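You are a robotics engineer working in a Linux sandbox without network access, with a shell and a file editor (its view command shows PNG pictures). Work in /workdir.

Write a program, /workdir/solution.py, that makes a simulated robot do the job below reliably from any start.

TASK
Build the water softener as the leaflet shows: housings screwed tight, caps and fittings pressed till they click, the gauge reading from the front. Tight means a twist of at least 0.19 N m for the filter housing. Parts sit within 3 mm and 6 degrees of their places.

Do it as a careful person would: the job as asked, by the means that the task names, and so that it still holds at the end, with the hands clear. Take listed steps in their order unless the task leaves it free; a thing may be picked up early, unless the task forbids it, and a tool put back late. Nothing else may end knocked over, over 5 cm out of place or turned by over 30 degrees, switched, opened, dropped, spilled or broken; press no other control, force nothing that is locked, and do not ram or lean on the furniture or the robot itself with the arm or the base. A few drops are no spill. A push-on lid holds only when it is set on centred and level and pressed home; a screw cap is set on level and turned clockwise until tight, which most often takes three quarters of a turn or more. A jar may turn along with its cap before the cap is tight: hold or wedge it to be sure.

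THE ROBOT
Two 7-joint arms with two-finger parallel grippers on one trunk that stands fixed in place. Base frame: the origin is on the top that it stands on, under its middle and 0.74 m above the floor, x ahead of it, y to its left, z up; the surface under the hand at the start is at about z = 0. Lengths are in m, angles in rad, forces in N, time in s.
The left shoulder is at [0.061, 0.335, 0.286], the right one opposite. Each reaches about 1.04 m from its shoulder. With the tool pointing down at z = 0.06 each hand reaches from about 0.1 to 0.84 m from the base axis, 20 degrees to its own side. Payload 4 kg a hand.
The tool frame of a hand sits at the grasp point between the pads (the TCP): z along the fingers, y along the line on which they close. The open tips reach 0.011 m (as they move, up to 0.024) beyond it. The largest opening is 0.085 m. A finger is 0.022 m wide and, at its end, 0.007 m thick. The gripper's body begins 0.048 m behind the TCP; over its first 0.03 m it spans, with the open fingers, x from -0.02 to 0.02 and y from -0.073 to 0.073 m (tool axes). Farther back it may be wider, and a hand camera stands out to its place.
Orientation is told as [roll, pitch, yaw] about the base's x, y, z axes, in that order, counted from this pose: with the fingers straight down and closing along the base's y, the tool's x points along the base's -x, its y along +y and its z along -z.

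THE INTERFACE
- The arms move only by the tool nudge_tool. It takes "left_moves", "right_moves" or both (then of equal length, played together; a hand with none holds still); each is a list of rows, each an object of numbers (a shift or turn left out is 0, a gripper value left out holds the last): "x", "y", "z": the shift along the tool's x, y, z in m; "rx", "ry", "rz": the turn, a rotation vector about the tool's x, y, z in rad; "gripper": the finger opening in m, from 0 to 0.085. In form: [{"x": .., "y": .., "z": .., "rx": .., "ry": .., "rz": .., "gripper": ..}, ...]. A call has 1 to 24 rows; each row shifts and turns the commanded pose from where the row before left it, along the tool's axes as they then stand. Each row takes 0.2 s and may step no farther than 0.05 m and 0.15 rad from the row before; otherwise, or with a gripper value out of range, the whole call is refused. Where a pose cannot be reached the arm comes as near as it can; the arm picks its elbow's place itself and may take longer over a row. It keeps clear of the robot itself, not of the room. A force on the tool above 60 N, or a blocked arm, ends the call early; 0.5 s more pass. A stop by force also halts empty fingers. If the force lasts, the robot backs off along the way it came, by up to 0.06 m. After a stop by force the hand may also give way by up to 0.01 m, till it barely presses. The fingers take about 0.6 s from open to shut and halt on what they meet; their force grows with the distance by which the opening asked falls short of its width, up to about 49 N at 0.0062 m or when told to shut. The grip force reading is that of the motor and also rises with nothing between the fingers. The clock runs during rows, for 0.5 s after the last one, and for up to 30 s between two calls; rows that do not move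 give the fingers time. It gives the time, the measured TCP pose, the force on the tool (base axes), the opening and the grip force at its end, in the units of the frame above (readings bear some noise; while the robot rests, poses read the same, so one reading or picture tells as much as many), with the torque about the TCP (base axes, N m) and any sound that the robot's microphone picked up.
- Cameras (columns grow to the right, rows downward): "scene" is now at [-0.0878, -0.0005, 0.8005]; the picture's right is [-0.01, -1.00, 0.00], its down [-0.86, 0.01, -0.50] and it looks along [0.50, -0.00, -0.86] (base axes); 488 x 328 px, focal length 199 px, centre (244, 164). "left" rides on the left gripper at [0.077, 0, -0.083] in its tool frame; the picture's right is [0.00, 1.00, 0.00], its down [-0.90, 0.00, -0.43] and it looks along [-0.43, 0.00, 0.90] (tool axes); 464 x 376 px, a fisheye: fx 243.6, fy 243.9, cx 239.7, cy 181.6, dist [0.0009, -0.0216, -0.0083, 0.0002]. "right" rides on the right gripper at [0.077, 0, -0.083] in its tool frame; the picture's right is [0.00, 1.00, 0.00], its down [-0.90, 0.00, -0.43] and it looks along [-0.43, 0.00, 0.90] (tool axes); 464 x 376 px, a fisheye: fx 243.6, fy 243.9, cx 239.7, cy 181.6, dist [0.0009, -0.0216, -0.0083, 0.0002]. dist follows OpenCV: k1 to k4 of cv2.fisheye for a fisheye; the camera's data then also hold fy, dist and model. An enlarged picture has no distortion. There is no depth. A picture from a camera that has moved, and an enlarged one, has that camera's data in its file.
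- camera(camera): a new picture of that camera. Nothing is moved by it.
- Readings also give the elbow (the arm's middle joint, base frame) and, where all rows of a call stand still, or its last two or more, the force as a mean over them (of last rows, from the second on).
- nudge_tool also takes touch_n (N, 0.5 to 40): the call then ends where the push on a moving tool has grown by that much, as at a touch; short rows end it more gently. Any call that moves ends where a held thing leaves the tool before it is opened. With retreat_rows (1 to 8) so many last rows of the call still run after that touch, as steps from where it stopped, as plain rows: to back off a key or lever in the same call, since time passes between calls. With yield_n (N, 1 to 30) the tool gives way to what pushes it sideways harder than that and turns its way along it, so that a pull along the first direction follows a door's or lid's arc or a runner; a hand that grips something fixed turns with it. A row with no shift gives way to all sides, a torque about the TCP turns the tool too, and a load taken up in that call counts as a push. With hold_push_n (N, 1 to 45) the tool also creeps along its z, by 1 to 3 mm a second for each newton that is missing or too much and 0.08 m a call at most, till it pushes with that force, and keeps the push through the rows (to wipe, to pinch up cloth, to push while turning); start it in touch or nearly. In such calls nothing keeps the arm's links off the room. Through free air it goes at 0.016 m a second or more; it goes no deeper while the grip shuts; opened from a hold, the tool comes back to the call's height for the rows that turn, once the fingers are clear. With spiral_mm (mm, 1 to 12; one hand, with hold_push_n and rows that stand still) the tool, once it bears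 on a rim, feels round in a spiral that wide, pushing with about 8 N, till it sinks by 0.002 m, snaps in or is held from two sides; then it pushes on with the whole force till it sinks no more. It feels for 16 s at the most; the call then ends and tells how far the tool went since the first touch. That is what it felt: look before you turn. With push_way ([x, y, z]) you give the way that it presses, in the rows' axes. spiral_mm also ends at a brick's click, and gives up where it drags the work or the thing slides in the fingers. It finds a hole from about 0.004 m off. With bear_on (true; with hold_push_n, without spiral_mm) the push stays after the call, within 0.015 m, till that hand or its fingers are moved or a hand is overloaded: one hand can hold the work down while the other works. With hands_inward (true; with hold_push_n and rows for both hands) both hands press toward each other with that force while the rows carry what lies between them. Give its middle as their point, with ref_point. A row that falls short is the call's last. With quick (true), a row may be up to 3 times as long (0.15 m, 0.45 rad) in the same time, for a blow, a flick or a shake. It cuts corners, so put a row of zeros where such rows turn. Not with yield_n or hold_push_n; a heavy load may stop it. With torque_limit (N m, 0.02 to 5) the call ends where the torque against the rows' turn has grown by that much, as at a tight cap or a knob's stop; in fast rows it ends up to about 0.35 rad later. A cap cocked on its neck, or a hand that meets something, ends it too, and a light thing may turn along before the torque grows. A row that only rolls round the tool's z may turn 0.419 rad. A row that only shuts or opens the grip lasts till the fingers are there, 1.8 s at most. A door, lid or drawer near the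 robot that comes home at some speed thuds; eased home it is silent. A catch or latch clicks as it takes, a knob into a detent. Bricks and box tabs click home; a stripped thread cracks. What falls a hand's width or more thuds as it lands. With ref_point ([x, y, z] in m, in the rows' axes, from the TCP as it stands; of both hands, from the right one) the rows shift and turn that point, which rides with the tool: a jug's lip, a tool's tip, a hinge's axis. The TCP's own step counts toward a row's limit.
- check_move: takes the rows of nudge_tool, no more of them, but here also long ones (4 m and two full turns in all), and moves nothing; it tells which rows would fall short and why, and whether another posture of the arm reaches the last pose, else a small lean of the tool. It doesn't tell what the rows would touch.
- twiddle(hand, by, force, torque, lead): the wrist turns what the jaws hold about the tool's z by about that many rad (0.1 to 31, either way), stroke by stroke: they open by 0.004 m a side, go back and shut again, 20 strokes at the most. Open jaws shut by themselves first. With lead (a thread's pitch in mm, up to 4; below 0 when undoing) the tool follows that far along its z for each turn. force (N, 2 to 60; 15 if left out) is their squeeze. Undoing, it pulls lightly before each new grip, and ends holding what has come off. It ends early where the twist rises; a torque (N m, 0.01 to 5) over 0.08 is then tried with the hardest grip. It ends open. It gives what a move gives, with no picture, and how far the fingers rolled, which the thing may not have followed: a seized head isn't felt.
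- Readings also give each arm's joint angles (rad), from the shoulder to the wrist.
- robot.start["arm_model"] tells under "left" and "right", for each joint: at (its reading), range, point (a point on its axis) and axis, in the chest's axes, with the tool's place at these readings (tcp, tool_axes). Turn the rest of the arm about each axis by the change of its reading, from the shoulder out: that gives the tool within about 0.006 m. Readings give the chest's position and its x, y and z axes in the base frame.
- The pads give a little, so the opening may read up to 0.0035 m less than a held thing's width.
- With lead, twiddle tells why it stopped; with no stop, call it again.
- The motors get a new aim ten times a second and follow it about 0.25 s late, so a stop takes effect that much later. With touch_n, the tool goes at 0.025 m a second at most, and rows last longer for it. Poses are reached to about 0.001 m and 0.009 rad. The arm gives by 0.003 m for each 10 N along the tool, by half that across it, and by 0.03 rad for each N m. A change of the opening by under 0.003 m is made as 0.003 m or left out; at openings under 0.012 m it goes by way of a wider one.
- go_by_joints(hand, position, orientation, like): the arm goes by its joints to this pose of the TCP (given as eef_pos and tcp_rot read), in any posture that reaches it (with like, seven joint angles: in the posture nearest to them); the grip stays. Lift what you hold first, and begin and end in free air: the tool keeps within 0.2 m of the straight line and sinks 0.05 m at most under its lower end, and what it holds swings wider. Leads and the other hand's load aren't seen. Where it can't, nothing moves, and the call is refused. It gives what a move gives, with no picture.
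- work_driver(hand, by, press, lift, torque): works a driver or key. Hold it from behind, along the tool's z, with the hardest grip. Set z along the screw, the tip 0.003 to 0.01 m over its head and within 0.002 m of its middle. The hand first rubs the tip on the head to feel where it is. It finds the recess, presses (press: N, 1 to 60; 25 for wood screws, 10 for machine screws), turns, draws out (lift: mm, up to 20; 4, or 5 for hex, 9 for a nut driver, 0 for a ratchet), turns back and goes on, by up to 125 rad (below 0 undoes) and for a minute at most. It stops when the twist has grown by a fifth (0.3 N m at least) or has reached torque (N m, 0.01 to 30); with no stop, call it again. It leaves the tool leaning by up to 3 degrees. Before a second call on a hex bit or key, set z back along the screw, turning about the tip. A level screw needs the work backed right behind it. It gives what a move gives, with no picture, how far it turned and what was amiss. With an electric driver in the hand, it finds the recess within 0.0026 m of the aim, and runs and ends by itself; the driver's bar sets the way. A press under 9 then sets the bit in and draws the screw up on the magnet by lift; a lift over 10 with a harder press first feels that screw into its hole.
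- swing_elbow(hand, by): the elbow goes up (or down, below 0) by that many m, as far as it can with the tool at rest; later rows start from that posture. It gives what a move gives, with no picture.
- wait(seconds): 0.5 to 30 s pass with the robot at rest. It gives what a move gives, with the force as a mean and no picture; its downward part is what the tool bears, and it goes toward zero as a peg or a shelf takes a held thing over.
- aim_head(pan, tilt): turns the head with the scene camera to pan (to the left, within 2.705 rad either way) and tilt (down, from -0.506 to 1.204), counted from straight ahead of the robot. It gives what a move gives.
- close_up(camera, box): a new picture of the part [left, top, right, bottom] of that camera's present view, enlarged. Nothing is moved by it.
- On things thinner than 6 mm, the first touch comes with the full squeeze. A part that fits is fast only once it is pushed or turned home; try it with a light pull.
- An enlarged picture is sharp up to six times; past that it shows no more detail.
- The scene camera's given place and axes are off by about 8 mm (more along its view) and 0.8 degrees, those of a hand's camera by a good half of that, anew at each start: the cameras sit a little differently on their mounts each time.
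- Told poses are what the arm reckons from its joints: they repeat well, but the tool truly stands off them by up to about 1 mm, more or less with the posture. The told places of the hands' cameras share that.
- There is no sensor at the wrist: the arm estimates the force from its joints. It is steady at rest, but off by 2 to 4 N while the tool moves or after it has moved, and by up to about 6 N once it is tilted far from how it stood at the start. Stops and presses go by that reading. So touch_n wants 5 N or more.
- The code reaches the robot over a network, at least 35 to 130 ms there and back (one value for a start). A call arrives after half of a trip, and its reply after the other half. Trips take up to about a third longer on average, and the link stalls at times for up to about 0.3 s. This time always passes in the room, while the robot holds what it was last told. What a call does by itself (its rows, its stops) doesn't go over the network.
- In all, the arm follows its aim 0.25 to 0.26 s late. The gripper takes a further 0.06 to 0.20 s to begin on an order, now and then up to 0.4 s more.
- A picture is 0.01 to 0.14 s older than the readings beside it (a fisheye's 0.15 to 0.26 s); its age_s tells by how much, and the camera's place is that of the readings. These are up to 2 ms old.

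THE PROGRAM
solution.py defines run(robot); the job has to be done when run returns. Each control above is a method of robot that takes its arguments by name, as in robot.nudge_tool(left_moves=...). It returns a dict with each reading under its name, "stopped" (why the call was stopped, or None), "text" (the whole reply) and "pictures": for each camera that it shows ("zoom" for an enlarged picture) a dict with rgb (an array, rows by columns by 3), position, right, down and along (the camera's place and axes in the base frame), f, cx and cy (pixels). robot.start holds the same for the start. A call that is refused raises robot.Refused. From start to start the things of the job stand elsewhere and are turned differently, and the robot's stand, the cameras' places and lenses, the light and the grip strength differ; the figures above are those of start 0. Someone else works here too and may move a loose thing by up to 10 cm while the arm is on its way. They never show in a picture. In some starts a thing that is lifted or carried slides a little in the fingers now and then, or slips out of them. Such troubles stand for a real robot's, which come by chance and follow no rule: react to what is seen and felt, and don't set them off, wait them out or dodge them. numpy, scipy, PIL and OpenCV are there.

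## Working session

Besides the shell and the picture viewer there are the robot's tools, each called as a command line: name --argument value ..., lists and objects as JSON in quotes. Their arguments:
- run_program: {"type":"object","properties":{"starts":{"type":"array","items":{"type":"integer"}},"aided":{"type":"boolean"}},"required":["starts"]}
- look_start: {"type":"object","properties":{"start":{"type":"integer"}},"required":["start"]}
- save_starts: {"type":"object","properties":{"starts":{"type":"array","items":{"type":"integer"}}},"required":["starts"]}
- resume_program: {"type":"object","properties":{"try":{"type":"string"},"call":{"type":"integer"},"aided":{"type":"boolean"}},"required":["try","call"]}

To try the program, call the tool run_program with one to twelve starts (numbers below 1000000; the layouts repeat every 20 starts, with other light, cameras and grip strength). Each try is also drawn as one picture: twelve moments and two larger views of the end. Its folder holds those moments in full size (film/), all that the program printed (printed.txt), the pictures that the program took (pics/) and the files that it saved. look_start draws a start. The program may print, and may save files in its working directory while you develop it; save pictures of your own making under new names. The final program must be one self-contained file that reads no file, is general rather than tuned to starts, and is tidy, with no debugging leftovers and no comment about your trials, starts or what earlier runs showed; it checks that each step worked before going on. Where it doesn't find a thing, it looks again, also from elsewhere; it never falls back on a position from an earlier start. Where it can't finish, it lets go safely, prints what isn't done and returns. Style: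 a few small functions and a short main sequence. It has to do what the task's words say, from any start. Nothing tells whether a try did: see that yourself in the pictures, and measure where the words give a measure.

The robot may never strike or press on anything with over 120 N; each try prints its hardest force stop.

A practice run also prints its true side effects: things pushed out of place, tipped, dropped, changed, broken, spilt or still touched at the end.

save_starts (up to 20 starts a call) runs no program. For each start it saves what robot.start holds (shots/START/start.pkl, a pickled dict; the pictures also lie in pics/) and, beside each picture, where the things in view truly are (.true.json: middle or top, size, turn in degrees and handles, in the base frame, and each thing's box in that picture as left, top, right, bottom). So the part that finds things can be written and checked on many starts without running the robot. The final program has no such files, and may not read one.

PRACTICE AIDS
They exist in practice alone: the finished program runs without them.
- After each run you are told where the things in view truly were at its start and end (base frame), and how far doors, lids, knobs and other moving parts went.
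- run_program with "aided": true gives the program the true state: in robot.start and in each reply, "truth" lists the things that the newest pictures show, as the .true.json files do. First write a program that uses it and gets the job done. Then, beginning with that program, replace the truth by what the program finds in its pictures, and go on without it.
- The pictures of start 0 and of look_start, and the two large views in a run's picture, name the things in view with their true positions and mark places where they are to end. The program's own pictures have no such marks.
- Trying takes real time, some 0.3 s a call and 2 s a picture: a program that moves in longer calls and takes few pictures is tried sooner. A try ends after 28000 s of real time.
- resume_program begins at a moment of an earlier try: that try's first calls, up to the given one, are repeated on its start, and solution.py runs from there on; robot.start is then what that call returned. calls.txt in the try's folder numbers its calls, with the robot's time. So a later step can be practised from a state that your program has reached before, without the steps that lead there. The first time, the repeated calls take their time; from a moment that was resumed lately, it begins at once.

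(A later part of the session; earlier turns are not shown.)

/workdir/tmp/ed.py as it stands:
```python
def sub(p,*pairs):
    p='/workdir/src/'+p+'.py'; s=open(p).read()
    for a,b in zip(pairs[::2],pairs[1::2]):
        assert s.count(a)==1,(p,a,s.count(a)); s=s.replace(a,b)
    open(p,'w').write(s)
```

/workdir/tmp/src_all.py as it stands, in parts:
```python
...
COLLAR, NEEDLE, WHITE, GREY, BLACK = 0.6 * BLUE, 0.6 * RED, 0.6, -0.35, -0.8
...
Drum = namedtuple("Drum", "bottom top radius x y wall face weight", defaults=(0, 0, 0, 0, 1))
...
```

```bash
cd /workdir && cat src/e_find.py src/f_work.py
```

```text
# ---------------------------------------------------------------- finding things

def span(kind):
    """The width of an enlarged picture of a thing."""
    return 0.04 + np.hypot(kind.height, 2 * kind.radius)


def scene_tiles(robot):
    """The middle of the scene camera's view in six enlarged pictures."""
    boxes = [[left, top, left + 122, top + 122] for left in (76, 183, 290) for top in (55, 160)]
    return [robot.close_up(camera="scene", box=box)["pictures"]["zoom"] for box in boxes]


def spot_base(robot, arms):
    """The base's rough pose by the scene camera, which looks again with the hands raised and the head turned."""
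    pose, clear = find_base(View(robot.start["pictures"]["scene"]))
    for pan in (0, 0.5, -0.5):
        if clear > 0.62:
            break
        for arm in arms:
            arm.slide(frame((-0.04, 0.1 * arm.shoulder[1], 0.03)) @ arm.aim)
        robot.aim_head(pan=pan, tilt=1.0)
        pose, clear = max((pose, clear), find_base(View(robot.camera(camera="scene")["pictures"]["scene"])), key=lambda fit: fit[1])
    if clear < 0.45:
        raise Trouble("the base is not to be seen")
    return pose


def tour(arms, arm, table, height):
    """Wide views of the base from two places in two headings, with the tool's poses."""
    poses = frame(raised(table.base, height)[:3, 3], turn("z", HEADINGS) @ DOWN)[:, None] @ frame([(0, -0.055, 0), (0, 0.055, 0)])
    cost, joints = rate(arm, table, poses.reshape(-1, 4, 4), arm.width, 0)
    cost = np.minimum(cost, 100).reshape(-1, 2).sum(1)
    way = abs(joints[::2] - arm.joints).max(1)[:, None] + abs(joints[::2, None] - joints[::2]).max(2)
    total = cost[:, None] + cost + way + 8 * np.maximum(np.cos(HEADINGS[:, None] - HEADINGS), -0.8)
    first, second = np.unravel_index(total.argmin(), total.shape)
    poses = [*poses[first], *poses[second]]
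    for i in range(4):
        go(arms, arm, table, *poses[i:])
        yield arm.look(), arm.pose


def calibrate_arm(arms, arm, table):
    """Finds how the hand's camera sits on the tool; gives the base's pose as this arm sees it."""
    for _ in range(3):
        shots = list(tour(arms, arm, table, 0.18))
        rough, clear = max((find_base(view) for view, _ in shots[::-3]), key=lambda fit: fit[1])
        if clear > 0.4:
            mount, base, sights, miss = calibrate([(view.picture, tool) for view, tool in shots], rough)
            table.base = base
            if sights >= 16 and miss < 0.6:
                arm.mount = mount
                return base
    raise Trouble("the hand's camera does not show the base clearly")


def outlook(arms, table, point, slant=0, unlike=None):
    """Brings a hand's camera to where it sees a point: with at least this slant, and not from the given place."""
    options = []
    for rank, arm in enumerate(arms):
        shifts = frame([(x, y, -0.26) for x in (0, 0.1) for y in (-0.2, -0.1, 0, 0.1, 0.2)])
        poses = np.vstack([arm.aim[None], *(frame(point * (1, 1, 0), turn("z", HEADINGS[::2]) @ DOWN)[:, None] @ shifts)])
        cost, joints = rate(arm, table, poses, arm.width, 0)
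        cost += 1 + rank + abs(joints - arm.joints).max(1)
        cost[0] = 0
        eyes = carry(poses, [CAMERA])[:, 0]
        x, y, z = np.einsum("nij,ni->jn", poses[:, :3, :3], point - eyes)
        cost[(x < -0.6 * z) | (x > 0.15 * z) | (abs(y) > 0.62 * z) | (z > 0.45)] = np.inf
        hidden = table.distance(np.linspace(point, eyes, 30)[3:]).min(0) < 0.012
        cost += 8 * hidden + 8 * (np.hypot(x, y) < slant * z)
        if unlike is not None:
            cost[np.linalg.norm(eyes - unlike, axis=1) < 0.1] = np.inf
        options.append((cost.min(), cost.argmin(), arm, poses[cost.argmin()]))
    cost, index, arm, pose = min(options, key=lambda option: option[0])
    if np.isinf(cost):
        raise Trouble("no camera gets near enough")
    if index:
        go(arms, arm, table, pose)
    return arm


def confirm(arms, table, hint, seen_from):
    """Looks closely, from another place, at what seemed to be a thing, and lists it if it is one."""
    try:
        arm = outlook(arms, table, hint.middle, 0.3 * (hint.kind is HOUSING), seen_from)
    except Trouble:
        return
    hint.pose = examine([arm.look(hint.middle, span(hint.kind) + 0.03)], hint, 0.02)
    if hint.pose is not None and table.admits(hint):
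        table.things.append(hint)


def follow_hints(arms, table, views):
    """Tries what some wide views show of the missing things, the likeliest first."""
    for kind in (RING, HOUSING, CAP, RESIN, INLET, OUTLET, SEDIMENT, CARBON, GAUGE, KNOB):
        if kind in table.missing():
            hints = [(clear - 0.6 * max(cdist([hint.place], table.places()).min() - 0.1, 0), hint, view.eye)
                     for view in views for hint, clear in detect(view, kind, table)]
            for worth, hint, eye in sorted(hints, key=lambda entry: -entry[0])[:8]:
                if worth > 0.7 * kind.sure and kind in table.missing() and table.admits(hint):
                    confirm(arms, table, hint, eye)


def overviews(arms, table, near):
    """Wide views from ever more places, beginning near one."""
    eye, grid = None, np.mgrid[0:0.9:0.17, -0.68:0.7:0.17, 0:1].reshape(3, -1).T
    grid = grid[cdist(grid, table.places()).min(1) < 0.2]
    for count, point in enumerate([near, near, *grid[np.argsort(np.linalg.norm(grid - near, axis=1))]]):
        if count == 2:
            scene = View(arms[0].robot.camera(camera="scene")["pictures"]["scene"])
            shift = table.base[:3, 3] - fit_base(scene, table.base, (0.016, 0.008, 0.004, 0.002))[0][:3, 3]
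            yield [View(tile, frame(shift)) for tile in scene_tiles(arms[0].robot)]
        try:
            view = outlook(arms, table, point + (0, 0, 0.02), 0.3, eye).look()
        except Trouble:
            continue
        eye = view.eye
        yield [view]


def search(arms, table, near):
    """Looks for the missing things until all are found or no view is left."""
    if table.missing():
        for views in overviews(arms, table, near):
            follow_hints(arms, table, views)
            if not table.missing():
                break


def survey(robot, arms, table):
    """Finds the base, calibrates the hands' cameras on it and finds the parts."""
    table.base = rough = spot_base(robot, arms)
    tiles = scene_tiles(robot)
    table.glimpses = [hint.place for tile, kind in product(tiles, (RING, HOUSING))
                      for hint, clear in detect(View(tile), kind, table) if clear > 0.65 and hint.pitch == 0]
    for arm in arms:
        withdraw(arm, table)
    arms.sort(key=lambda arm: np.linalg.norm(arm.aim[:2, 3] - rough[:2, 3]))
    first, second = (calibrate_arm(arms, arm, table) for arm in tuple(arms))
    if gap(first, second)[0] < 0.004:
        table.base = frame((first[:3, 3] + second[:3, 3]) / 2, Rotation.from_matrix([first[:3, :3], second[:3, :3]]).mean().as_matrix())
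    follow_hints(arms, table, [View(tile, frame(table.base[:3, 3] - rough[:3, 3])) for tile in tiles])
    table.glimpses = []
    search(arms, table, table.places().mean(0))
    table.spots = [thing.place for thing in table.things if thing.pitch == 0]


def check_base(arms, arm, table):
    """Corrects the base's pose from where the hand is; if that shows too little, the hand goes round to find it."""
    view = arm.look()
    pose, marks = refine_base([view], table.base, fit_base(view, table.base, (0.004, 0.002, 0.001))[0])
    if marks < 1 + (abs(carry(pose, BASE_CORNERS) - carry(table.base, BASE_CORNERS)).max() > 0.0016):
        views = [view for view, _ in tour(arms, arm, table, 0.28)]
        poses = (frame(around(np.zeros(3), 0.12, 0.008))[:, None] @ table.base @ spin(np.arange(-6, 7) * 0.08)).reshape(-1, 4, 4)
        start = poses[match(views[::2], BASE_EDGE, poses, 0.008).argmax()]
        rough, _ = climb(views, BASE_MARKS + BASE_EDGE, start, [EAST, NORTH, (0, 0, 0, 0, 0, 9)], (0.004, 0.002, 0.001))
        pose, marks = refine_base(views, rough, rough)
        if marks < 3:
            raise Trouble("the base is not to be seen")
    table.move_base(pose)
# ---------------------------------------------------------------- handling

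def approach(arms, table, thing, plan):
    """Lowers the open fingers round a thing, which is looked at from two heights on the way."""
    arm, kind, views = plan.arm, thing.kind, []
    go(arms, arm, table, raised(thing.pose @ plan.grasp, HOVER), raised(plan.goal @ plan.grasp, HOVER))
    arm.grip(opening(plan.width))
    for height in (0.025, 0):
        views.append(arm.look(thing.middle, span(kind)))
        on_spot = any(np.linalg.norm(thing.place - spot) < 0.02 for spot in table.spots)
        before, pose = thing.pose, examine(views, thing, 0.012, 1.4, 0.12 if on_spot else 0.01)
        if pose is None:
            table.things.remove(thing)
            raise Trouble("it is no longer where it was")
        thing.pose = pose
        if gap(before, pose)[1] > 0.3 or np.isinf(rate(arm, table, pose @ plan.grasp[None], opening(plan.width), 0, thing)[0][0]):
            raise Trouble("it needs another grasp")
        arm.slide(raised(pose @ plan.grasp, height), 0.005, rest=1, touch_n=8)
        if gap(arm.pose, raised(pose @ plan.grasp, height))[0] > 0.003:
            raise Blocked("the hand did not get round it")


def pick(arms, table, thing, plan):
    """Takes a thing and lifts it."""
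    arm, kind = plan.arm, thing.kind
    approach(arms, table, thing, plan)
    arm.grip(plan.width - kind.squeeze)
    if not arm.holds(plan.width):
        raise Blocked("the fingers did not close on it")
    hold = np.linalg.inv(arm.pose) @ thing.pose
    centre = carry(hold, [(0, 0, kind.height / 2)])[0]
    arm.held = thing, frame((0, -centre[1], 0)) @ hold
    if thing.pitch == LYING:
        arm.held = thing, arm.held[1] @ squared(arm.held[1], kind)
    arm.rise(0.03)


def squared(hold, kind):
    """The turn about its middle by which the jaws set a lying thing square to them."""
    axis = hold[:3, 2]
    square = axis * ((0, 1, 0) if abs(axis[1]) > 0.7 else (1, 0, 1))
    rotation = hold[:3, :3].T @ Rotation.align_vectors([square], [axis])[0].as_matrix() @ hold[:3, :3]
    return frame((0, 0, kind.height / 2), rotation) @ frame((0, 0, -kind.height / 2))


def aim_load(arm, plan):
    """The tool's pose that puts the held thing on its goal, after a look whether it has slid down or turned."""
    thing, hold = arm.held
    if not arm.holds(plan.width):
        raise Trouble("it slipped out of the fingers")
    view = arm.look(Thing(thing.kind, arm.pose @ hold).middle, span(thing.kind) - 0.02)
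    sunk = frame(np.outer(np.arange(-3, 40), (0, 0, -0.001))) @ arm.pose @ hold
    scores = match([view], thing.kind.looks, sunk, 0.0012)
    if scores.max() > scores[:6].max() + 0.17:
        hold = np.linalg.inv(arm.pose) @ sunk[scores.argmax()]
    if thing.kind is GAUGE:
        pose, clear = read_dial([view], arm.pose @ hold)
        hold = hold @ spin(turned(arm.pose @ hold, pose) * (clear > GAUGE.sure))
    arm.held = thing, hold
    return plan.goal @ np.linalg.inv(hold)


def turned(a, b):
    """The angle about its own axis by which one pose is turned against another."""
    return Rotation.from_matrix(a[:3, :3].T @ b[:3, :3]).as_rotvec()[2]


def release(arm):
    thing, hold = arm.held
    thing.pose, arm.held = arm.pose @ hold, None
    arm.grip(opening(arm.width))


def set_down(arm, table, plan):
    """Sets the held thing on a free spot."""
    thing = arm.held[0]
    travel(arm, table, raised(plan.goal @ np.linalg.inv(arm.held[1]), 0.03))
    arm.lower(raised(aim_load(arm, plan), -0.006))
    release(arm)
    thing.pose = plan.goal
    arm.rise(0.05)


def insert(arms, table, plan):
    """Lowers the held thing on to its seat, feeling for the way if it lands on a rim."""
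    arm, thing = plan.arm, plan.arm.held[0]
    kind, seat = thing.kind, np.linalg.inv(table.base) @ plan.goal
    above = raised(seat @ np.linalg.inv(arm.held[1]), kind.entry + 0.03)
    travel(arm, table, table.base @ above)
    check_base(arms, arm, table)
    if gap(arm.pose, table.base @ above)[0] > 0.012:
        travel(arm, table, table.base @ above)
    plan.goal = table.base @ seat
    tool = aim_load(arm, plan)
    arm.slide(raised(tool, max(arm.pose[2, 3] - tool[2, 3], kind.entry + 0.012)), 0.01, rest=1)
    if not arm.lower(raised(tool, -0.008)):
        raise Trouble("there was nothing under it")
    limit = tool[2, 3] + {"rest": 0.007, "click": 0.005, "screw": 0.0105}[kind.joint]
    if arm.pose[2, 3] > limit:
        arm.push(8 if kind.joint == "rest" else 12, spiral_mm=4)
    if arm.pose[2, 3] > limit and not arm.clicked:
        raise Trouble("it did not go on to its seat")


def reach_over(arms, table, thing, height, width):
    """Brings a hand, pointing down and opened this wide, over a seated thing; gives the pose in which its fingertips
    are at this height over the thing's foot."""
    poses = frame(thing.pose[:3, 3] + (0, 0, height + fingertip(width)), turn("z", HEADINGS) @ DOWN)
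    options = []
    for rank, arm in enumerate(arms):
        ways = np.vstack([frame(poses[:1, :3, 3], turn("z", turned(poses[0], arm.aim) * -1) @ DOWN), poses])
        cost, joints = rate(arm, table, ways, width, 0.03, thing)
        cost += 5 * rank + abs(joints - arm.joints).max(1)
        options.append((cost.min(), arm, ways[cost.argmin()]))
    cost, arm, pose = min(options, key=lambda option: option[0])
    if np.isinf(cost):
        raise Trouble("no hand gets at it")
    go(arms, arm, table, raised(pose, thing.kind.height - height + 0.02))
    arm.grip(width)
    return arm, pose


def feel_top(arms, table, thing, force=0):
    """Touches or presses a thing with the shut fingers; gives how far it stands above its seat."""
    arm, pose = reach_over(arms, table, thing, thing.kind.height, 0)
    arm.lower(raised(pose, -0.008))
    if force:
        arm.push(force)
    proud = arm.pose[2, 3] - pose[2, 3]
    arm.rise(0.02)
    return proud


def let_go(arm, goal):
    """Leaves the held thing on its seat and lifts the fingers clear of it."""
    thing = arm.held[0]
    release(arm)
    thing.pose, thing.seated = goal, True
    arm.rise(thing.kind.height - thing.kind.low + 0.02)
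    return thing


def press_home(arms, table, plan):
    arm = plan.arm
    if not arm.clicked:
        arm.push(45)
    thing = let_go(arm, plan.goal)
    for _ in range(2):
        if not any(arm.clicked for arm in arms):
            feel_top(arms, table, thing, 54)
    if not any(arm.clicked for arm in arms):
        thing.seated = False
        raise Trouble("it did not click")


def screw_home(arms, table, plan):
    arm, thing = plan.arm, let_go(plan.arm, plan.goal)
    arm, pose = reach_over(arms, table, thing, HOUSING.low + 0.006, opening(2 * HOUSING.radius))
    arm.lower(pose)
    for _ in range(4):
        reply = arm.keep(arm.robot.twiddle(hand=arm.side, by=6.3, force=30, torque=0.45, lead=3))
        if reply["stopped"]:
            break
    arm.aim = arm.pose
    arm.rise(0.04)
    proud = feel_top(arms, table, thing)
    if "torque asked" not in str(reply["stopped"]) or abs(proud) > 0.0025:
        thing.seated = False
        raise Trouble("it did not screw tight")


def check_seated(arms, table, thing):
    """Makes sure by the camera, if need be from a second place, that a thing stands on its seat."""
    arm, eye = arms[0], None
    for _ in range(3):
        view = (arm if eye is None else outlook(arms, table, thing.middle, 0.3, eye)).look(thing.middle, span(thing.kind))
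        pose, eye = examine([view], thing, 0.008, 1.7), view.eye
        if pose is not None and pose[2, 2] > 0.9 and gap(pose, thing.pose)[0] < 0.007:
            return
    table.things.remove(thing)
    raise Trouble("it is not on its seat")


def true_up_gauge(arms, table, gauge):
    """Turns the seated gauge until it reads from the front."""
    arm = arms[0]
    arm.rise(0.02)
    for _ in range(5):
        pose, clear = read_dial([arm.look(gauge.middle, span(GAUGE))], gauge.pose)
        error = turned(pose, table.base)
        if clear > GAUGE.sure and abs(error) < 0.04:
            return
        arm, grasp = reach_over(arms, table, gauge, GAUGE.low, opening(2 * GAUGE.radius))
        if clear > GAUGE.sure:
            arm.lower(grasp)
            arm.grip(0)
            arm.slide(frame(grasp[:3, 3], turn("z", error + 0.02 * np.sign(error)) @ grasp[:3, :3]), rest=2)
            arm.grip(opening(2 * GAUGE.radius))
            arm.rise(0.04)
    raise Trouble("it does not read from the front")


# ---------------------------------------------------------------- the job

def free_spots(table, thing):
    """The spots on which there is room for a thing, the nearest first."""
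    spots = np.array(table.spots).reshape(-1, 3)
    spots = spots[table.distance(spots, thing) > max(thing.kind.radius, thing.kind.height / 2) + 0.006]
    return spots[np.argsort(np.linalg.norm(spots - thing.place, axis=1))]


def next_move(arms, table, thing, seat, shunned=(), moves=3):
    """The first of at most so many moves that take a thing to its seat, by way of standing or lying on a spot."""
    kind, spots = thing.kind, free_spots(table, thing)
    seats = table.base @ frame(seat) @ spin([0] if kind is GAUGE else HEADINGS)
    plan = thing.pitch == 0 and plan_move(arms, table, thing, seats, kind.entry + 0.03, shunned)
    if plan:
        plan.final = True
        return plan
    standing = [resting(kind, spot, HEADINGS[::2], 0) for spot in spots[:13 if moves == 3 else 3]]
    lying = resting(kind, spots[:3], HEADINGS[::4], LYING)[:, None]
    for choices, left in ((standing, 1), (lying, 2))[:moves - 1]:
        plans = []
        for goals in choices if thing.pitch <= LYING or left == 2 else ():
            plan = plan_move(arms, table, thing, goals, 0.03, shunned)
            onward = plan and next_move(arms, table, Thing(kind, plan.goal), seat, (), left)
            if onward:
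                plan.cost += onward.cost
                plans.append(plan)
        if plans:
            return min(plans, key=lambda plan: plan.cost)
    return None


def recover(arms, table):
    """After a mishap: puts down what is still held, or strikes off what is lost, and lifts the hand."""
    arm = arms[0]
    arm.aim = arm.pose
    if arm.held and arm.holds(2 * arm.held[0].kind.radius) | arm.holds(arm.held[0].kind.height):
        thing, hold = arm.held
        arm.rise(thing.kind.entry + 0.02)
        spots = free_spots(table, thing)
        goals = resting(thing.kind, spots, HEADINGS, Thing(thing.kind, arm.pose @ hold).pitch)
        cost, joints = rate(arm, table, goals @ np.linalg.inv(hold), opening(arm.width), 0.03, thing)
        goal = goals[np.argmin(cost + abs(joints - arm.joints).max(1))]
        go(arms, arm, table, raised(goal @ np.linalg.inv(hold), 0.03))
        arm.lower(raised(arm.aim, -0.045))
        release(arm)
        thing.pose = goal
    elif arm.held:
        table.things.remove(arm.held[0])
        arm.held = None
    if arm.width < 0.08:
        arm.grip(arm.width + 0.012)
    arm.rise(0.06 * (arm.pose[2, 3] < 0.22))


def fit_part(arms, table, kind, seat):
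    """Does one step of the leaflet, trying afresh after each mishap."""
    shunned, near = [], table.base[:3, 3]
    for _ in range(10):
        try:
            search(arms, table, near)
            loose = [thing for thing in table.things if thing.kind is kind and not thing.seated]
            if not loose:
                raise Trouble("it is not to be seen")
            thing = min(loose, key=lambda thing: np.linalg.norm(thing.place - table.base[:3, 3]))
            plan = next_move(arms, table, thing, seat, shunned) or next_move(arms, table, thing, seat)
            if not plan:
                raise Trouble("no hand gets at it")
            pick(arms, table, thing, plan)
            if not plan.final:
                set_down(plan.arm, table, plan)
                continue
            for arm in arms:
                arm.clicked = False
            insert(arms, table, plan)
            if kind.joint == "rest":
                let_go(plan.arm, plan.goal)
            else:
                (press_home if kind.joint == "click" else screw_home)(arms, table, plan)
            check_seated(arms, table, thing)
            return thing
        except Trouble as trouble:
            print(f"{kind.name}: {trouble}")
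            near = arms[0].pose[:3, 3] * (1, 1, 0)
            if isinstance(trouble, Blocked):
                shunned.append(arms[0].pose)
            recover(arms, table)
    raise Trouble(f"the {kind.name} could not be fitted")


def run(robot):
    arms, table, done = [Arm(robot, "left"), Arm(robot, "right")], Table(), 0
    try:
        survey(robot, arms, table)
        for kind, seat in STEPS:
            thing = fit_part(arms, table, kind, seat)
            if kind is GAUGE:
                true_up_gauge(arms, table, thing)
            done += 1
        print("The water softener is built.")
    except Trouble as trouble:
        print(f"Stopped, as {trouble}. Not done: {', '.join(kind.name for kind, _ in STEPS[done:])}.")
    arms[0].rise(max(0.24 - arms[0].pose[2, 3], 0))
```

```bash
cd /workdir && cat src/z_dev.py src/x_drop.py build.sh tmp/ed.py tmp/ctx.sh tmp/tr.sh; ls tmp runs; cat tmp/t_ex.py tmp/t_drop.py
```

```text
# ---- development logger
import pickle, time, sys
LOG=[]; TRACE=open('trace.txt','w'); TRUTH=[]
def note(*a):
    print(*a,file=TRACE); TRACE.flush()
def things_of(r):
    t=r.get('truth'); return [] if t is None else t if isinstance(t,list) else t['things']
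np.set_printoptions(precision=4,suppress=True,linewidth=200)
class Spy:
    def __init__(s,robot): s.r=robot; s.start=robot.start; s.Refused=robot.Refused; s.n=0; s.last=robot.start
    def __getattr__(s,name):
        def call(**kw):
            side=kw.get('hand') or ('left' if 'left_moves' in kw else 'right' if 'right_moves' in kw else None)
            f=sys._getframe(1); who=[]
            while f and f.f_code.co_name!='run' and len(who)<4:
                if f.f_code.co_name not in('nudge','<genexpr>','<listcomp>','wrapped','fit_part'): who.append(f.f_code.co_name)
                f=f.f_back
            args={k:(len(v) if 'moves' in k else np.round(v,3).tolist() if not isinstance(v,str) else v) for k,v in kw.items() if k not in('hand','push_way')}
            head='<'.join(who)
            try: r=getattr(s.r,name)(**kw)
            except s.r.Refused as e: note('  REFUSED',head,side,args,e); raise
            s.n+=1
            if 'time' in r: s.last=r
            if name in('camera','close_up'):
                TRUTH[:]=things_of(r); pic=r['pictures'][kw['camera'] if name=='camera' else 'zoom']
                LOG.append(dict(n=s.n,who=head,cam=kw['camera'],box=kw.get('box'),pic={k:v for k,v in pic.items() if k!='rgb'},mounts={a.side:a.mount for a in ARMS},truth=things_of(r),
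                                read={k:v for k,v in s.last.items() if k not in('pictures','text','truth','arm_model')}))
                note(s.n,'  picture',len(LOG)-1,head,kw['camera'],kw.get('box',''))
            elif side:
                if name=='go_by_joints': args={'off':np.round(abs(np.array(kw['like'])-r[side+'_joint angles']).max(),2).tolist()}
                extra={k:str(v)[:110] for k,v in r.items() if not k.startswith(('left_','right_','left joints','right joints','chest','head','time','truth','pictures','text','stopped','stops so far'))}
                note(s.n,r['time'],side[0].upper(),head,{k:v for k,v in args.items() if 'moves' not in k} or '',r[side+'_eef_pos'],r[side+'_tcp_rot'],'F',r[side+'_ft_force'],'w',r[side+'_gripper_width'],r[side+'_grip_force'],
                     ('STOP '+r['stopped'].replace('the force on the tool changed by as much as was asked','touch').split(';')[0]) if r['stopped'] else '',extra or '')
            elif r.get('heard'): note(s.n,name,'heard',r['heard'])
            return r
        return call
def versus(kind,pose):
    m=Thing(kind,pose).middle; ts=[t for t in TRUTH if t['name']==kind.name]; tilt=np.degrees(np.arccos(np.clip(pose[2,2],-1,1)))
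    out=f'{m} tilt {tilt:.0f}'
    if ts:
        t=min(ts,key=lambda t:np.linalg.norm(m-t['centre'])); e=(m-t['centre'])*1000
        out+=f" | err {e[0]:.1f} {e[1]:.1f} {e[2]:.1f} true tilt {t['tilt']}"+(f" yaw err {(np.degrees(np.arctan2(pose[1,0],pose[0,0]))-t['yaw']+180)%360-180:.1f}" if kind is GAUGE else '')
    return out
def base_versus(p):
    t=[t for l in LOG for t in l['truth'] if 'base' in t['name']]
    return f"{p[:2,3]} {np.degrees(np.arctan2(p[1,0],p[0,0])):.1f}"+(f" | true {t[-1]['centre'][:2]} {t[-1]['yaw']}" if t else '')
LAST={}; ARMS=[]
_init=Arm.__init__
Arm.__init__=lambda s,*a:(ARMS.append(s),_init(s,*a))[1]
def watch(name,tell):
    f=globals()[name]
    def wrapped(*a,**k):
        r=f(*a,**k); LAST[name]=r; tell(r,*a,**k); return r
    globals()[name]=wrapped
def state(): 
    if LOG: LOG[-1].setdefault('mounts',{a.side:a.mount for a in LAST.get('arms',[])})
watch('settle',lambda *a:None); watch('locate',lambda *a:None); watch('read_dial',lambda r,v,p:note('    dial',f'{r[1]:.2f}',versus(GAUGE,r[0])))
watch('examine',lambda r,v,t,reach,*a:(LOG[-1].setdefault('examine',(t.kind.name,t.pose,[x.pose for x in v],reach)),note('    examine',t.kind.name,len(v),f"{LAST['locate'][1]:.2f}",'NONE' if r is None else '',versus(t.kind,LAST['locate'][0] if r is None else r))))
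_aim=aim_load
def aim_load(arm,plan):
    h=arm.held[1]; r=_aim(arm,plan); k=arm.held[0].kind; LOG[-1]['hold']=(k.name,h,arm.pose,arm.pose@arm.mount@arm.camera)
    note('    hold',k.name,f'sunk {gap(h,arm.held[1])[0]*1000:.0f}',versus(k,arm.pose@arm.held[1])); return r
watch('refine_base',lambda r,v,b,rough:note('    refine',len(v),'marks',r[1],f'off {gap(r[0],b)[0]*1000:.1f} mm {np.degrees(gap(r[0],b)[1]):.1f}',base_versus(r[0])))
watch('calibrate',lambda r,*a:note('    calibrate',r[2],f'{r[3]:.2f}',base_versus(r[1])))
watch('find_base',lambda r,*a:note('    find_base',f'{r[1]:.2f}',base_versus(r[0])))
watch('fit_base',lambda r,v,p,steps:len(steps)==3 and LOG[-1].setdefault('base',(p,v.pose)))
def lean(p): return round(float(np.arccos(np.clip(-p[2,2],-1,1))),2)
def planned(r,arms,tb,th,seat,shunned=(),moves=3):
    if moves<3: return
    LOG[-1]['plan']=dict(base=tb.base,spots=list(tb.spots),things=[(t.kind.name,t.pose,t.seated) for t in tb.things],thing=tb.things.index(th),seat=seat,shunned=list(shunned),arms=[(a.side,a.joints,a.aim,a.width) for a in arms])
    note('== plan',th.kind.name,*((r.arm.side,'final' if r.final else 'aside',f'cost {r.cost:.1f} width {r.width} lean',lean(th.pose@r.grasp),lean(r.goal@r.grasp),r.goal[:3,3]) if r else ('NONE',)),f'cpu {time.process_time():.0f}')
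watch('next_move',planned)
watch('feel_top',lambda r,*a:note('    proud',round(r*1000,1)))
_print=print
def print(*a,**k):
    _print(*a,**k)
    if 'file' not in k: _print('PRINT',*a,file=TRACE)
_run=run
def run(robot):
    t0=time.time()
    try: _run(Spy(robot))
    finally:
        pickle.dump(LOG,open('log.pkl','wb')); note('real',time.time()-t0,'cpu',time.process_time())
def let_fall(arms,table,plan,rng):
    arm=plan.arm; thing=arm.held[0]
    goal=raised(plan.goal@np.linalg.inv(arm.held[1]),thing.kind.entry+0.03); start=arm.aim
    f=rng.uniform(0.1,0.95); p=start[:3,3]*(1-f)+goal[:3,3]*f
    for axes in (start[:3,:3],goal[:3,:3]):
        mid=frame(p,axes)
        if arm.solve(mid[None])[1][0]>0: break
    while mid[2,3]<0.3 and table.clearance(*arm.body(arm.solve(mid[None])[0],0.07,arm.load()),thing,False).min()<0.02: mid=raised(mid,0.01)
    travel(arm,table,mid)
    d=(goal[:3,3]-start[:3,3])*(1,1,0); d=d/np.linalg.norm(d)*0.018
    rows=arm.rows(frame(d)@arm.aim,0.007); rows[0]['gripper']=min(arm.width+0.008,0.085)
    at=Thing(thing.kind,arm.pose@arm.held[1]).middle; held,arm.held=arm.held,None
    arm.nudge(rows+[{}]*4); arm.aim=arm.pose; arm.held=held
    note('DROP',thing.kind.name,at); return at
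def _run(robot):
    arms,table=[Arm(robot,'left'),Arm(robot,'right')],Table()
    survey(robot,arms,table); rng=np.random.default_rng(int(table.base[0,3]*1e4)); gone=[]
    for i in (6,7,14,15,8,9,3,5,0,10,4):
        kind,seat=STEPS[i]
        try:
            thing=min([t for t in table.things if t.kind is kind and t not in gone],key=lambda t:np.linalg.norm(t.place-table.base[:3,3]))
            plan=next_move(arms,table,thing,seat); pick(arms,table,thing,plan)
            at=let_fall(arms,table,plan,rng); arm=plan.arm; arm.held=None; table.things.remove(thing)
            arm.rise(0.05); found=None; eye=None
            for k in range(3):
                v=outlook(arms,table,at*(1,1,0)+(0,0,0.02),0.3,eye).look(); eye=v.eye
                ts=[t for t in TRUTH if t['name']==kind.name and all(np.linalg.norm(o.middle-t['centre'])>0.012 for o in table.things if o.kind is kind)]
                if ts: found=ts[0]; break
            if not found:
                a=outlook(arms,table,at*(1,1,0)+(0,0,0.02),0.3); a.look(at*(1,1,0),0.25)
                ts=[t for t in TRUTH if t['name']==kind.name and all(np.linalg.norm(o.middle-t['centre'])>0.012 for o in table.things if o.kind is kind)]
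                if not ts: note('FELL',kind.name,'unseen'); continue
                found=ts[0]
            c=np.array(found['centre']); note('FELL',kind.name,'from',at.round(3),'went',round(float(np.linalg.norm((c-at)[:2])),3),found['centre'],found['tilt'],found['yaw'],'off base',round(float(table.off_base(c)),3))
            eye=None
            for k in range(2):
                a=outlook(arms,table,c,0.3*k,eye); v=a.look(); LOG[-1]['wide']=(kind.name,found,v.pose); eye=v.eye
                v=a.look(c,span(kind)+0.03); LOG[-1]['fell']=(kind.name,found,v.pose)
            t=Thing(kind,frame(c-(0,0,kind.height/2))); table.things.append(t); gone.append(t)
        except Trouble as e:
            print(kind.name,e); recover(arms,table)
#!/bin/sh
cd /workdir; cat src/a_head.py src/b_arm.py src/c_plan.py src/d_see.py src/e_find.py src/f_work.py $([ "$1" = final ] || echo src/z_dev.py) > solution.py; python -m pyflakes solution.py 2>/dev/null; python -m py_compile solution.py
def sub(p,*pairs):
    p='/workdir/src/'+p+'.py'; s=open(p).read()
    for a,b in zip(pairs[::2],pairs[1::2]):
        assert s.count(a)==1,(p,a,s.count(a)); s=s.replace(a,b)
    open(p,'w').write(s)
#!/bin/sh
# ctx.sh run pattern before after
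grep -v picture /workdir/runs/$1/trace.txt | grep -n -E -m ${5:-9} -B $3 -A $4 "$2" | sed -e 's/stopped in row [0-9]* ([a-z]* hand): //' -e "s/{'touch_n': 8} //" -e "s/{'off': [0-9.]*} //" -e 's/, /,/g' -e 's/  */ /g' | cut -c1-210
#!/bin/sh
# tr.sh run first last : the trace of plans first..last, shortened
awk -v a=$2 -v b=${3:-$2} '/== plan/{n++} n>=a&&n<=b' /workdir/runs/$1/trace.txt | grep -v -E "${4:-picture|grip<approach|go<approach|slide<approach}" | sed -e 's/stopped in row [0-9]* ([a-z]* hand): //' -e "s/{'touch_n': 8} //" -e "s/{'off': [0-9.]*} //" -e 's/, /,/g' -e 's/  */ /g' | cut -c1-200
runs:
002_start1
003_start1
004_start1
005_start1
006_start1
007_start1
008_start1
009_start1
010_start1
011_start1
012_start1
013_start1
014_start15
015_start0
015_start12
015_start3
015_start7
016_start12
016_start3
017_start0
017_start12
017_start15
017_start18
017_start3
017_start4
017_start6
017_start7
018_start22
018_start23
018_start26
018_start27
018_start28
018_start31
018_start33
018_start35
019_start33
020_start1
020_start22
020_start27
020_start35
021_start1
021_start22
021_start35
022_start0
022_start1
022_start2
022_start3
022_start4
022_start5
022_start6
022_start7
023_start0
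023_start2
023_start5
023_start7
023_start9
024_start0
024_start10
024_start11
024_start2
024_start3
024_start5
024_start6
024_start7
024_start8
024_start9

tmp:
a.png
b.png
c.png
cal.pkl
col.py
ctx.sh
data.py
dbg1.py
dbg2.py
dbg3.py
det.pkl
e1.py
ed.py
ims.pkl
log.pkl
m0.png
m1.npy
m1.png
m2.npy
meas1.py
meas2.py
mock.py
offline.py
set.pkl
slides.py
src_all.py
t.py
t_aim.py
t_base.py
t_bias.py
t_cal.py
t_det.py
t_dial.py
t_dim.py
t_dim2.py
t_drop.py
t_ex.py
t_floor.py
t_h.py
t_h0.py
t_h1.py
t_h2.py
t_h3.py
t_moved.py
t_off.py
t_press.py
t_ref.py
t_s0.py
t_sag.py
t_sane.py
t_set.py
t_show.py
t_slide.py
tr.sh
trace.txt
v1.py
from t_base import *
from multiprocessing import Pool
KINDS={k.name:k for k,_ in STEPS}
def paint(v,kind,pose,im=None,col=(255,0,255)):
    im=v.picture['rgb'].copy() if im is None else im
    eye=(np.linalg.inv(pose)@np.r_[v.eye,1])[None,:3]
    for d in kind.body:
        cv2.polylines(im,[(v.project(carry(pose,outline(d,eye)[0]))*8).astype(np.int32)],True,col,2,cv2.LINE_AA,3)
    cv2.circle(im,tuple(int(x) for x in v.project(pose[:3,3])),7,(0,255,0),-1)
    return im
def one(s):
    kind=KINDS[s['name']]; v=View(dict(s['pic'],rgb=cv2.imread(s['file'])[:,:,::-1])); v.pose=s['vp']; t=s['true']; prior=s['prior']
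    if prior is None:
        c=np.array(t['centre']); z=t['foot_top_z'][0] if t['tilt'] in(0,90,180) else 0.004; prior=frame((c[0]+0.004,c[1]-0.004,z))
        if kind is HOUSING and t['tilt']==90:
            P=frame(around(prior[:3,3],0.08,0.005)); prior=P[match([v],kind.looks[:1],P,0.006).argmax()]
    rec={}; _s=M.settle; _d=M.read_dial
    def st(*a):
        r=_s(*a); rec['c']=r[1]; return r
    def rd(*a):
        r=_d(*a); rec['c']=r[1]+0.2; return r
    M.settle=st; M.read_dial=rd
    q=examine([v],Thing(kind,prior),s['reach'],1e9); M.settle=_s; M.read_dial=_d
    if q is None: q=prior
    th=Thing(kind,q); out=dict(id=f"{s['run'][1:3]}_{s['run'][9:]}:{s['i']}",score=rec['c'],pitch=round(np.degrees(th.pitch)),who=s['who'],true=t,listed=s['listed'])
    if t:
        c=np.array(t['centre']); ray=v.eye-th.middle; m=th.middle+ray/ray[2]*(c[2]-th.middle[2]); out['err']=np.linalg.norm(m-c)*1000
        out['yaw']=(np.degrees(np.arctan2(q[1,0],q[0,0]))-t['yaw']+180)%360-180
    im=cv2.resize(paint(v,kind,q),(300,300),interpolation=cv2.INTER_AREA); cv2.putText(im,f"{out['id']} {out['score']:.2f} p{out['pitch']}",(3,22),0,0.7,(255,0,0),2); out['im']=im
    return out
if __name__=='__main__':
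    S=[s for s in pickle.load(open('set.pkl','rb')) if sys.argv[1] in s['name']]
    rng=np.random.default_rng(0); n=int(sys.argv[2]) if len(sys.argv)>2 else 80
    odd=[s for s in S if s['true'] and s['true']['tilt']>5]; up=[s for s in S if s['true'] and s['true']['tilt']<=5]; no=[s for s in S if not s['true']]
    pick_=lambda X:[X[i] for i in rng.permutation(len(X))[:n]]
    t0=time.time()
    with Pool(2) as p: R=[p.map(one,pick_(X)) for X in (up,odd,no)]
    show=[]
    for name,X in zip(('upright','odd','none'),R):
        if not X: continue
        sure=KINDS[S[0]['name']].sure
        if name=='none': bad=[x for x in X if x['score']>sure*0.85]
        else: bad=[x for x in X if x['err']>4 or abs(x['pitch']-x['true']['tilt'])>50 or x['score']<sure or 'gauge' in sys.argv[1] and name=='upright' and abs(x['yaw'])>5]
        print(name,len(X),'score',np.percentile([x['score'] for x in X],[0,5,25,50,75,95,100]),*(('err',np.percentile([x['err'] for x in X],[50,90,100])) if name!='none' else ()),'bad',len(bad))
        show+=bad[:14] if name!='odd' or len(sys.argv)<4 else X[:28]
    if show: sheet([x['im'] for x in show],7,0.66)
    print(round(time.time()-t0),'s')
from t_base import *
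KINDS={k.name:k for k,_ in STEPS}
def paint(v,kind,pose,im=None,col=(255,0,255)):
    im=v.picture['rgb'].copy() if im is None else im
    eye=(np.linalg.inv(pose)@np.r_[v.eye,1])[None,:3]
    for d in kind.body:
        cv2.polylines(im,[(v.project(carry(pose,outline(d,eye)[0]))*8).astype(np.int32)],True,col,2,cv2.LINE_AA,3)
    cv2.circle(im,tuple(int(x) for x in v.project(pose[:3,3])),7,(0,255,0),-1)
    return im
want=sys.argv[1]; ims=[]; t0=time.time()
for r in runs('023_*'):
    L=log(r,True); P=[l['plan'] for l in L if 'plan' in l]
    for l in L:
        if 'wide' not in l or want not in l['wide'][0]: continue
        name,t,vp=l['wide']; kind=KINDS[name]; v=View(load(l)); v.pose=vp
        p=[x['plan'] for x in L[:l['i']] if 'plan' in x][-1]
        tb=Table(); tb.base=p['base']; tb.spots=p['spots']; tb.things=[Thing(KINDS[n],q,s) for i,(n,q,s) in enumerate(p['things']) if i!=p['thing']]
        z=L[l['i']+1]; c=np.array(t['centre'])
        c=np.array(min([u['centre'] for u in z['truth'] if u['name']==name]+[c+1],key=lambda u:np.linalg.norm(u-c)))
        H=sorted([h for h in detect(v,kind,tb) if tb.admits(h[0])],key=lambda h:-h[1]); near=[i for i,h in enumerate(H) if np.linalg.norm((h[0].middle-c)[:2])<0.02+kind.height/2]
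        out=f"{r[-1]}:{l['i']} {name[:5]} t{t['tilt']} "
        zv=View(load(z)); zv.pose=z['fell'][2]
        if near:
            h,s=H[near[0]]; out+=f"wide #{near[0]} {s:.2f} t{np.degrees(h.pitch):.0f} e{np.linalg.norm(h.middle-c)*1000:.0f}"
            q,s=locate([zv],h,0.02); q2=examine([zv],h,0.02,9); th=Thing(kind,q if q2 is None else q2)
            out+=f" | zoom {s:.2f} t{np.degrees(th.pitch):.0f} e{((th.middle-c)*1000).round()}"; im=paint(zv,kind,th.pose)
        else: out+=f"MISSED {[round(h[1],2) for h in H[:2]]}"; im=zv.picture['rgb'].copy()
        cv2.putText(im,f"{r[-1]}:{l['i']}",(5,40),0,1.4,(255,0,0),3); ims.append(im); print(out)
        l['pic'].pop('rgb'); z['pic'].pop('rgb')
sheet(ims,8,0.33); print(time.time()-t0)
```

View /workdir/start0/pics/000_scene.png

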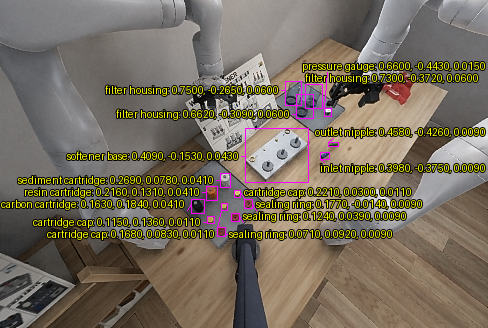

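```bash
cd /workdir/tmp && cat t_base.py t_bias.py && python - <<'E'
from ed import sub
sub('a_head','''    looks = ((colour, Drum(0.0015, 0.0651, 0.0174)), (None, Drum(0.0665, 0.0735, 0.0058, weight=1.5)),
             (None, Drum(0.0651, 0.0651, 0.0174, face=1)))
''','''    looks = ((colour, Drum(0.0015, 0.0651, 0.0174, weight=0.3 if colour == WHITE else 1)),
             (None, Drum(0.0665, 0.0735, 0.0058, weight=1.5)), (None, Drum(0.0651, 0.0651, 0.0174, face=1)))
    looks += ((None, Drum(0.0015, 0.0651, 0.0174, weight=0.7)),) * (colour == WHITE)
''','Drum(0.014, 0.111, 0.0275, weight=0.5))),\n               0.085, 0.007, "screw", 0.1, 0.45)','Drum(0.014, 0.111, 0.028, weight=0.5))),\n               0.085, 0.007, "screw", 0.1, 0.37)')
E
cd /workdir && ./build.sh && cd tmp && export OMP_NUM_THREADS=1 && for k in sediment cap knob gauge; do echo $k; python t_ex.py $k 60; cp a.png ex_$k.png; done
```

```text
from data import *
from mock import build
import time
M=build('a_head','b_arm','c_plan','d_see','e_find','f_work'); globals().update({k:v for k,v in M.__dict__.items() if not k.startswith('__')})
def true_base(tr):
    t=[t for t in tr if 'base' in t['name']][0]; return frame([*t['centre'][:2],0],turn('z',np.radians(t['yaw'])))
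def tool(l): return frame(l['read'][l['cam']+'_eef_pos'],Rotation.from_euler('xyz',l['read'][l['cam']+'_tcp_rot']).as_matrix()@DOWN)
def g(a,b): d,t=gap(a,b); return f'{d*1000:.1f}mm/{np.degrees(t):.1f}'
if __name__=='__main__':
    from mock import truth_of
    import vis0
    pics=[(i,pickle.load(open(f'/workdir/shots/{i}/start.pkl','rb'))['pictures']['scene'],true_base(truth_of(i))) for i in range(20)]
    pics+=[(r,vis0.load(f'/workdir/runs/{r}/pics/000_scene.png'),true_base(sum([l['truth'] for l in log(r)[:6]],[]))) for r in runs('018_*')]
    for i,p,T in pics:
        t0=time.time(); v=View(p); G=guess_base(v); R=[fit_base([v],x,(0.004,0.002)) for x in G]
        print(i,[f'{g(x,T)}:{s:.2f}' for x,s in R],round(time.time()-t0,1))
from t_base import *
from multiprocessing import Pool
import dataclasses
KINDS={k.name:k for k,_ in STEPS}
name=[n for n in KINDS if sys.argv[1] in n][0]; K=KINDS[name]
VAR=eval(sys.argv[2])
def one(s):
    v=View(dict(s['pic'],rgb=cv2.imread(s['file'])[:,:,::-1])); v.pose=s['vp']; c=np.array(s['true']['centre']); out=[]
    for looks in VAR:
        q,sc=settle([v],dataclasses.replace(K,looks=looks),s['prior'],(0.002,0.001,0.0005,0.00025,0.00012))
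        d=(v.eye-c)[:2]; d/=np.linalg.norm(d); e=(q[:2,3]-c[:2])*1000; out.append((e@d,e@(-d[1],d[0]),sc))
    return out
S=[s for s in pickle.load(open('set.pkl','rb')) if s['name']==name and s['true'] and s['true']['tilt']==0 and 'approach' in s['who'] and s['run']!='024_start11' and abs(s['prior'][2,2])>0.9 and np.linalg.norm(s['prior'][:2,3]-s['true']['centre'][:2])<0.006]
with Pool(2) as p: R=np.array(p.map(one,S[:110]))
print(name,len(R))
for i,l in enumerate(VAR): print(i,'toward camera',np.percentile(R[:,i,0],[2,25,50,75,98]),'across',np.percentile(R[:,i,1],[2,50,98]),'score',np.percentile(R[:,i,2],[0,5,50]))
sediment
upright 60 score [0.42 0.57 0.77 0.85 0.89 0.94 0.95] err [ 1.06  1.89 16.92] bad 3
odd 10 score [0.47 0.53 0.61 0.69 0.77 0.81 0.83] err [ 4.23  8.6  10.52] bad 6
none 4 score [0.41 0.42 0.42 0.45 0.5  0.51 0.52] bad 2
15 s
cap
upright 60 score [0.6  0.77 0.82 0.86 0.89 0.91 0.93] err [0.95 1.74 2.26] bad 0
odd 16 score [0.55 0.55 0.6  0.66 0.7  0.75 0.78] err [1.36 2.   2.69] bad 4
none 60 score [0.   0.01 0.05 0.14 0.26 0.46 0.74] bad 3
5 s
knob
upright 13 score [0.87 0.87 0.87 0.9  0.92 0.94 0.94] err [1.16 1.83 2.08] bad 0
odd 4 score [0.6  0.6  0.61 0.62 0.63 0.63 0.63] err [1.46 1.49 1.5 ] bad 0
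none 60 score [0.   0.01 0.12 0.38 0.86 0.92 0.96] bad 25
3 s
gauge
upright 60 score [0.61 0.62 0.73 0.79 0.91 1.01 1.11] err [ 1.28  2.75 17.78] bad 23
odd 4 score [0.66 0.68 0.74 0.84 0.91 0.92 0.92] err [3.38 5.76 5.94] bad 2
11 s
```

```bash
cd /workdir/tmp && python - <<'E'
import cv2, numpy as np
ims=[cv2.imread(f'ex_{k}.png') for k in ('sediment','cap','knob','gauge')]
W=max(i.shape[1] for i in ims)
cv2.imwrite('a.png',np.vstack([np.pad(i,((0,6),(0,W-i.shape[1]),(0,0))) for i in ims]))
E
```

```text
(no output)
```

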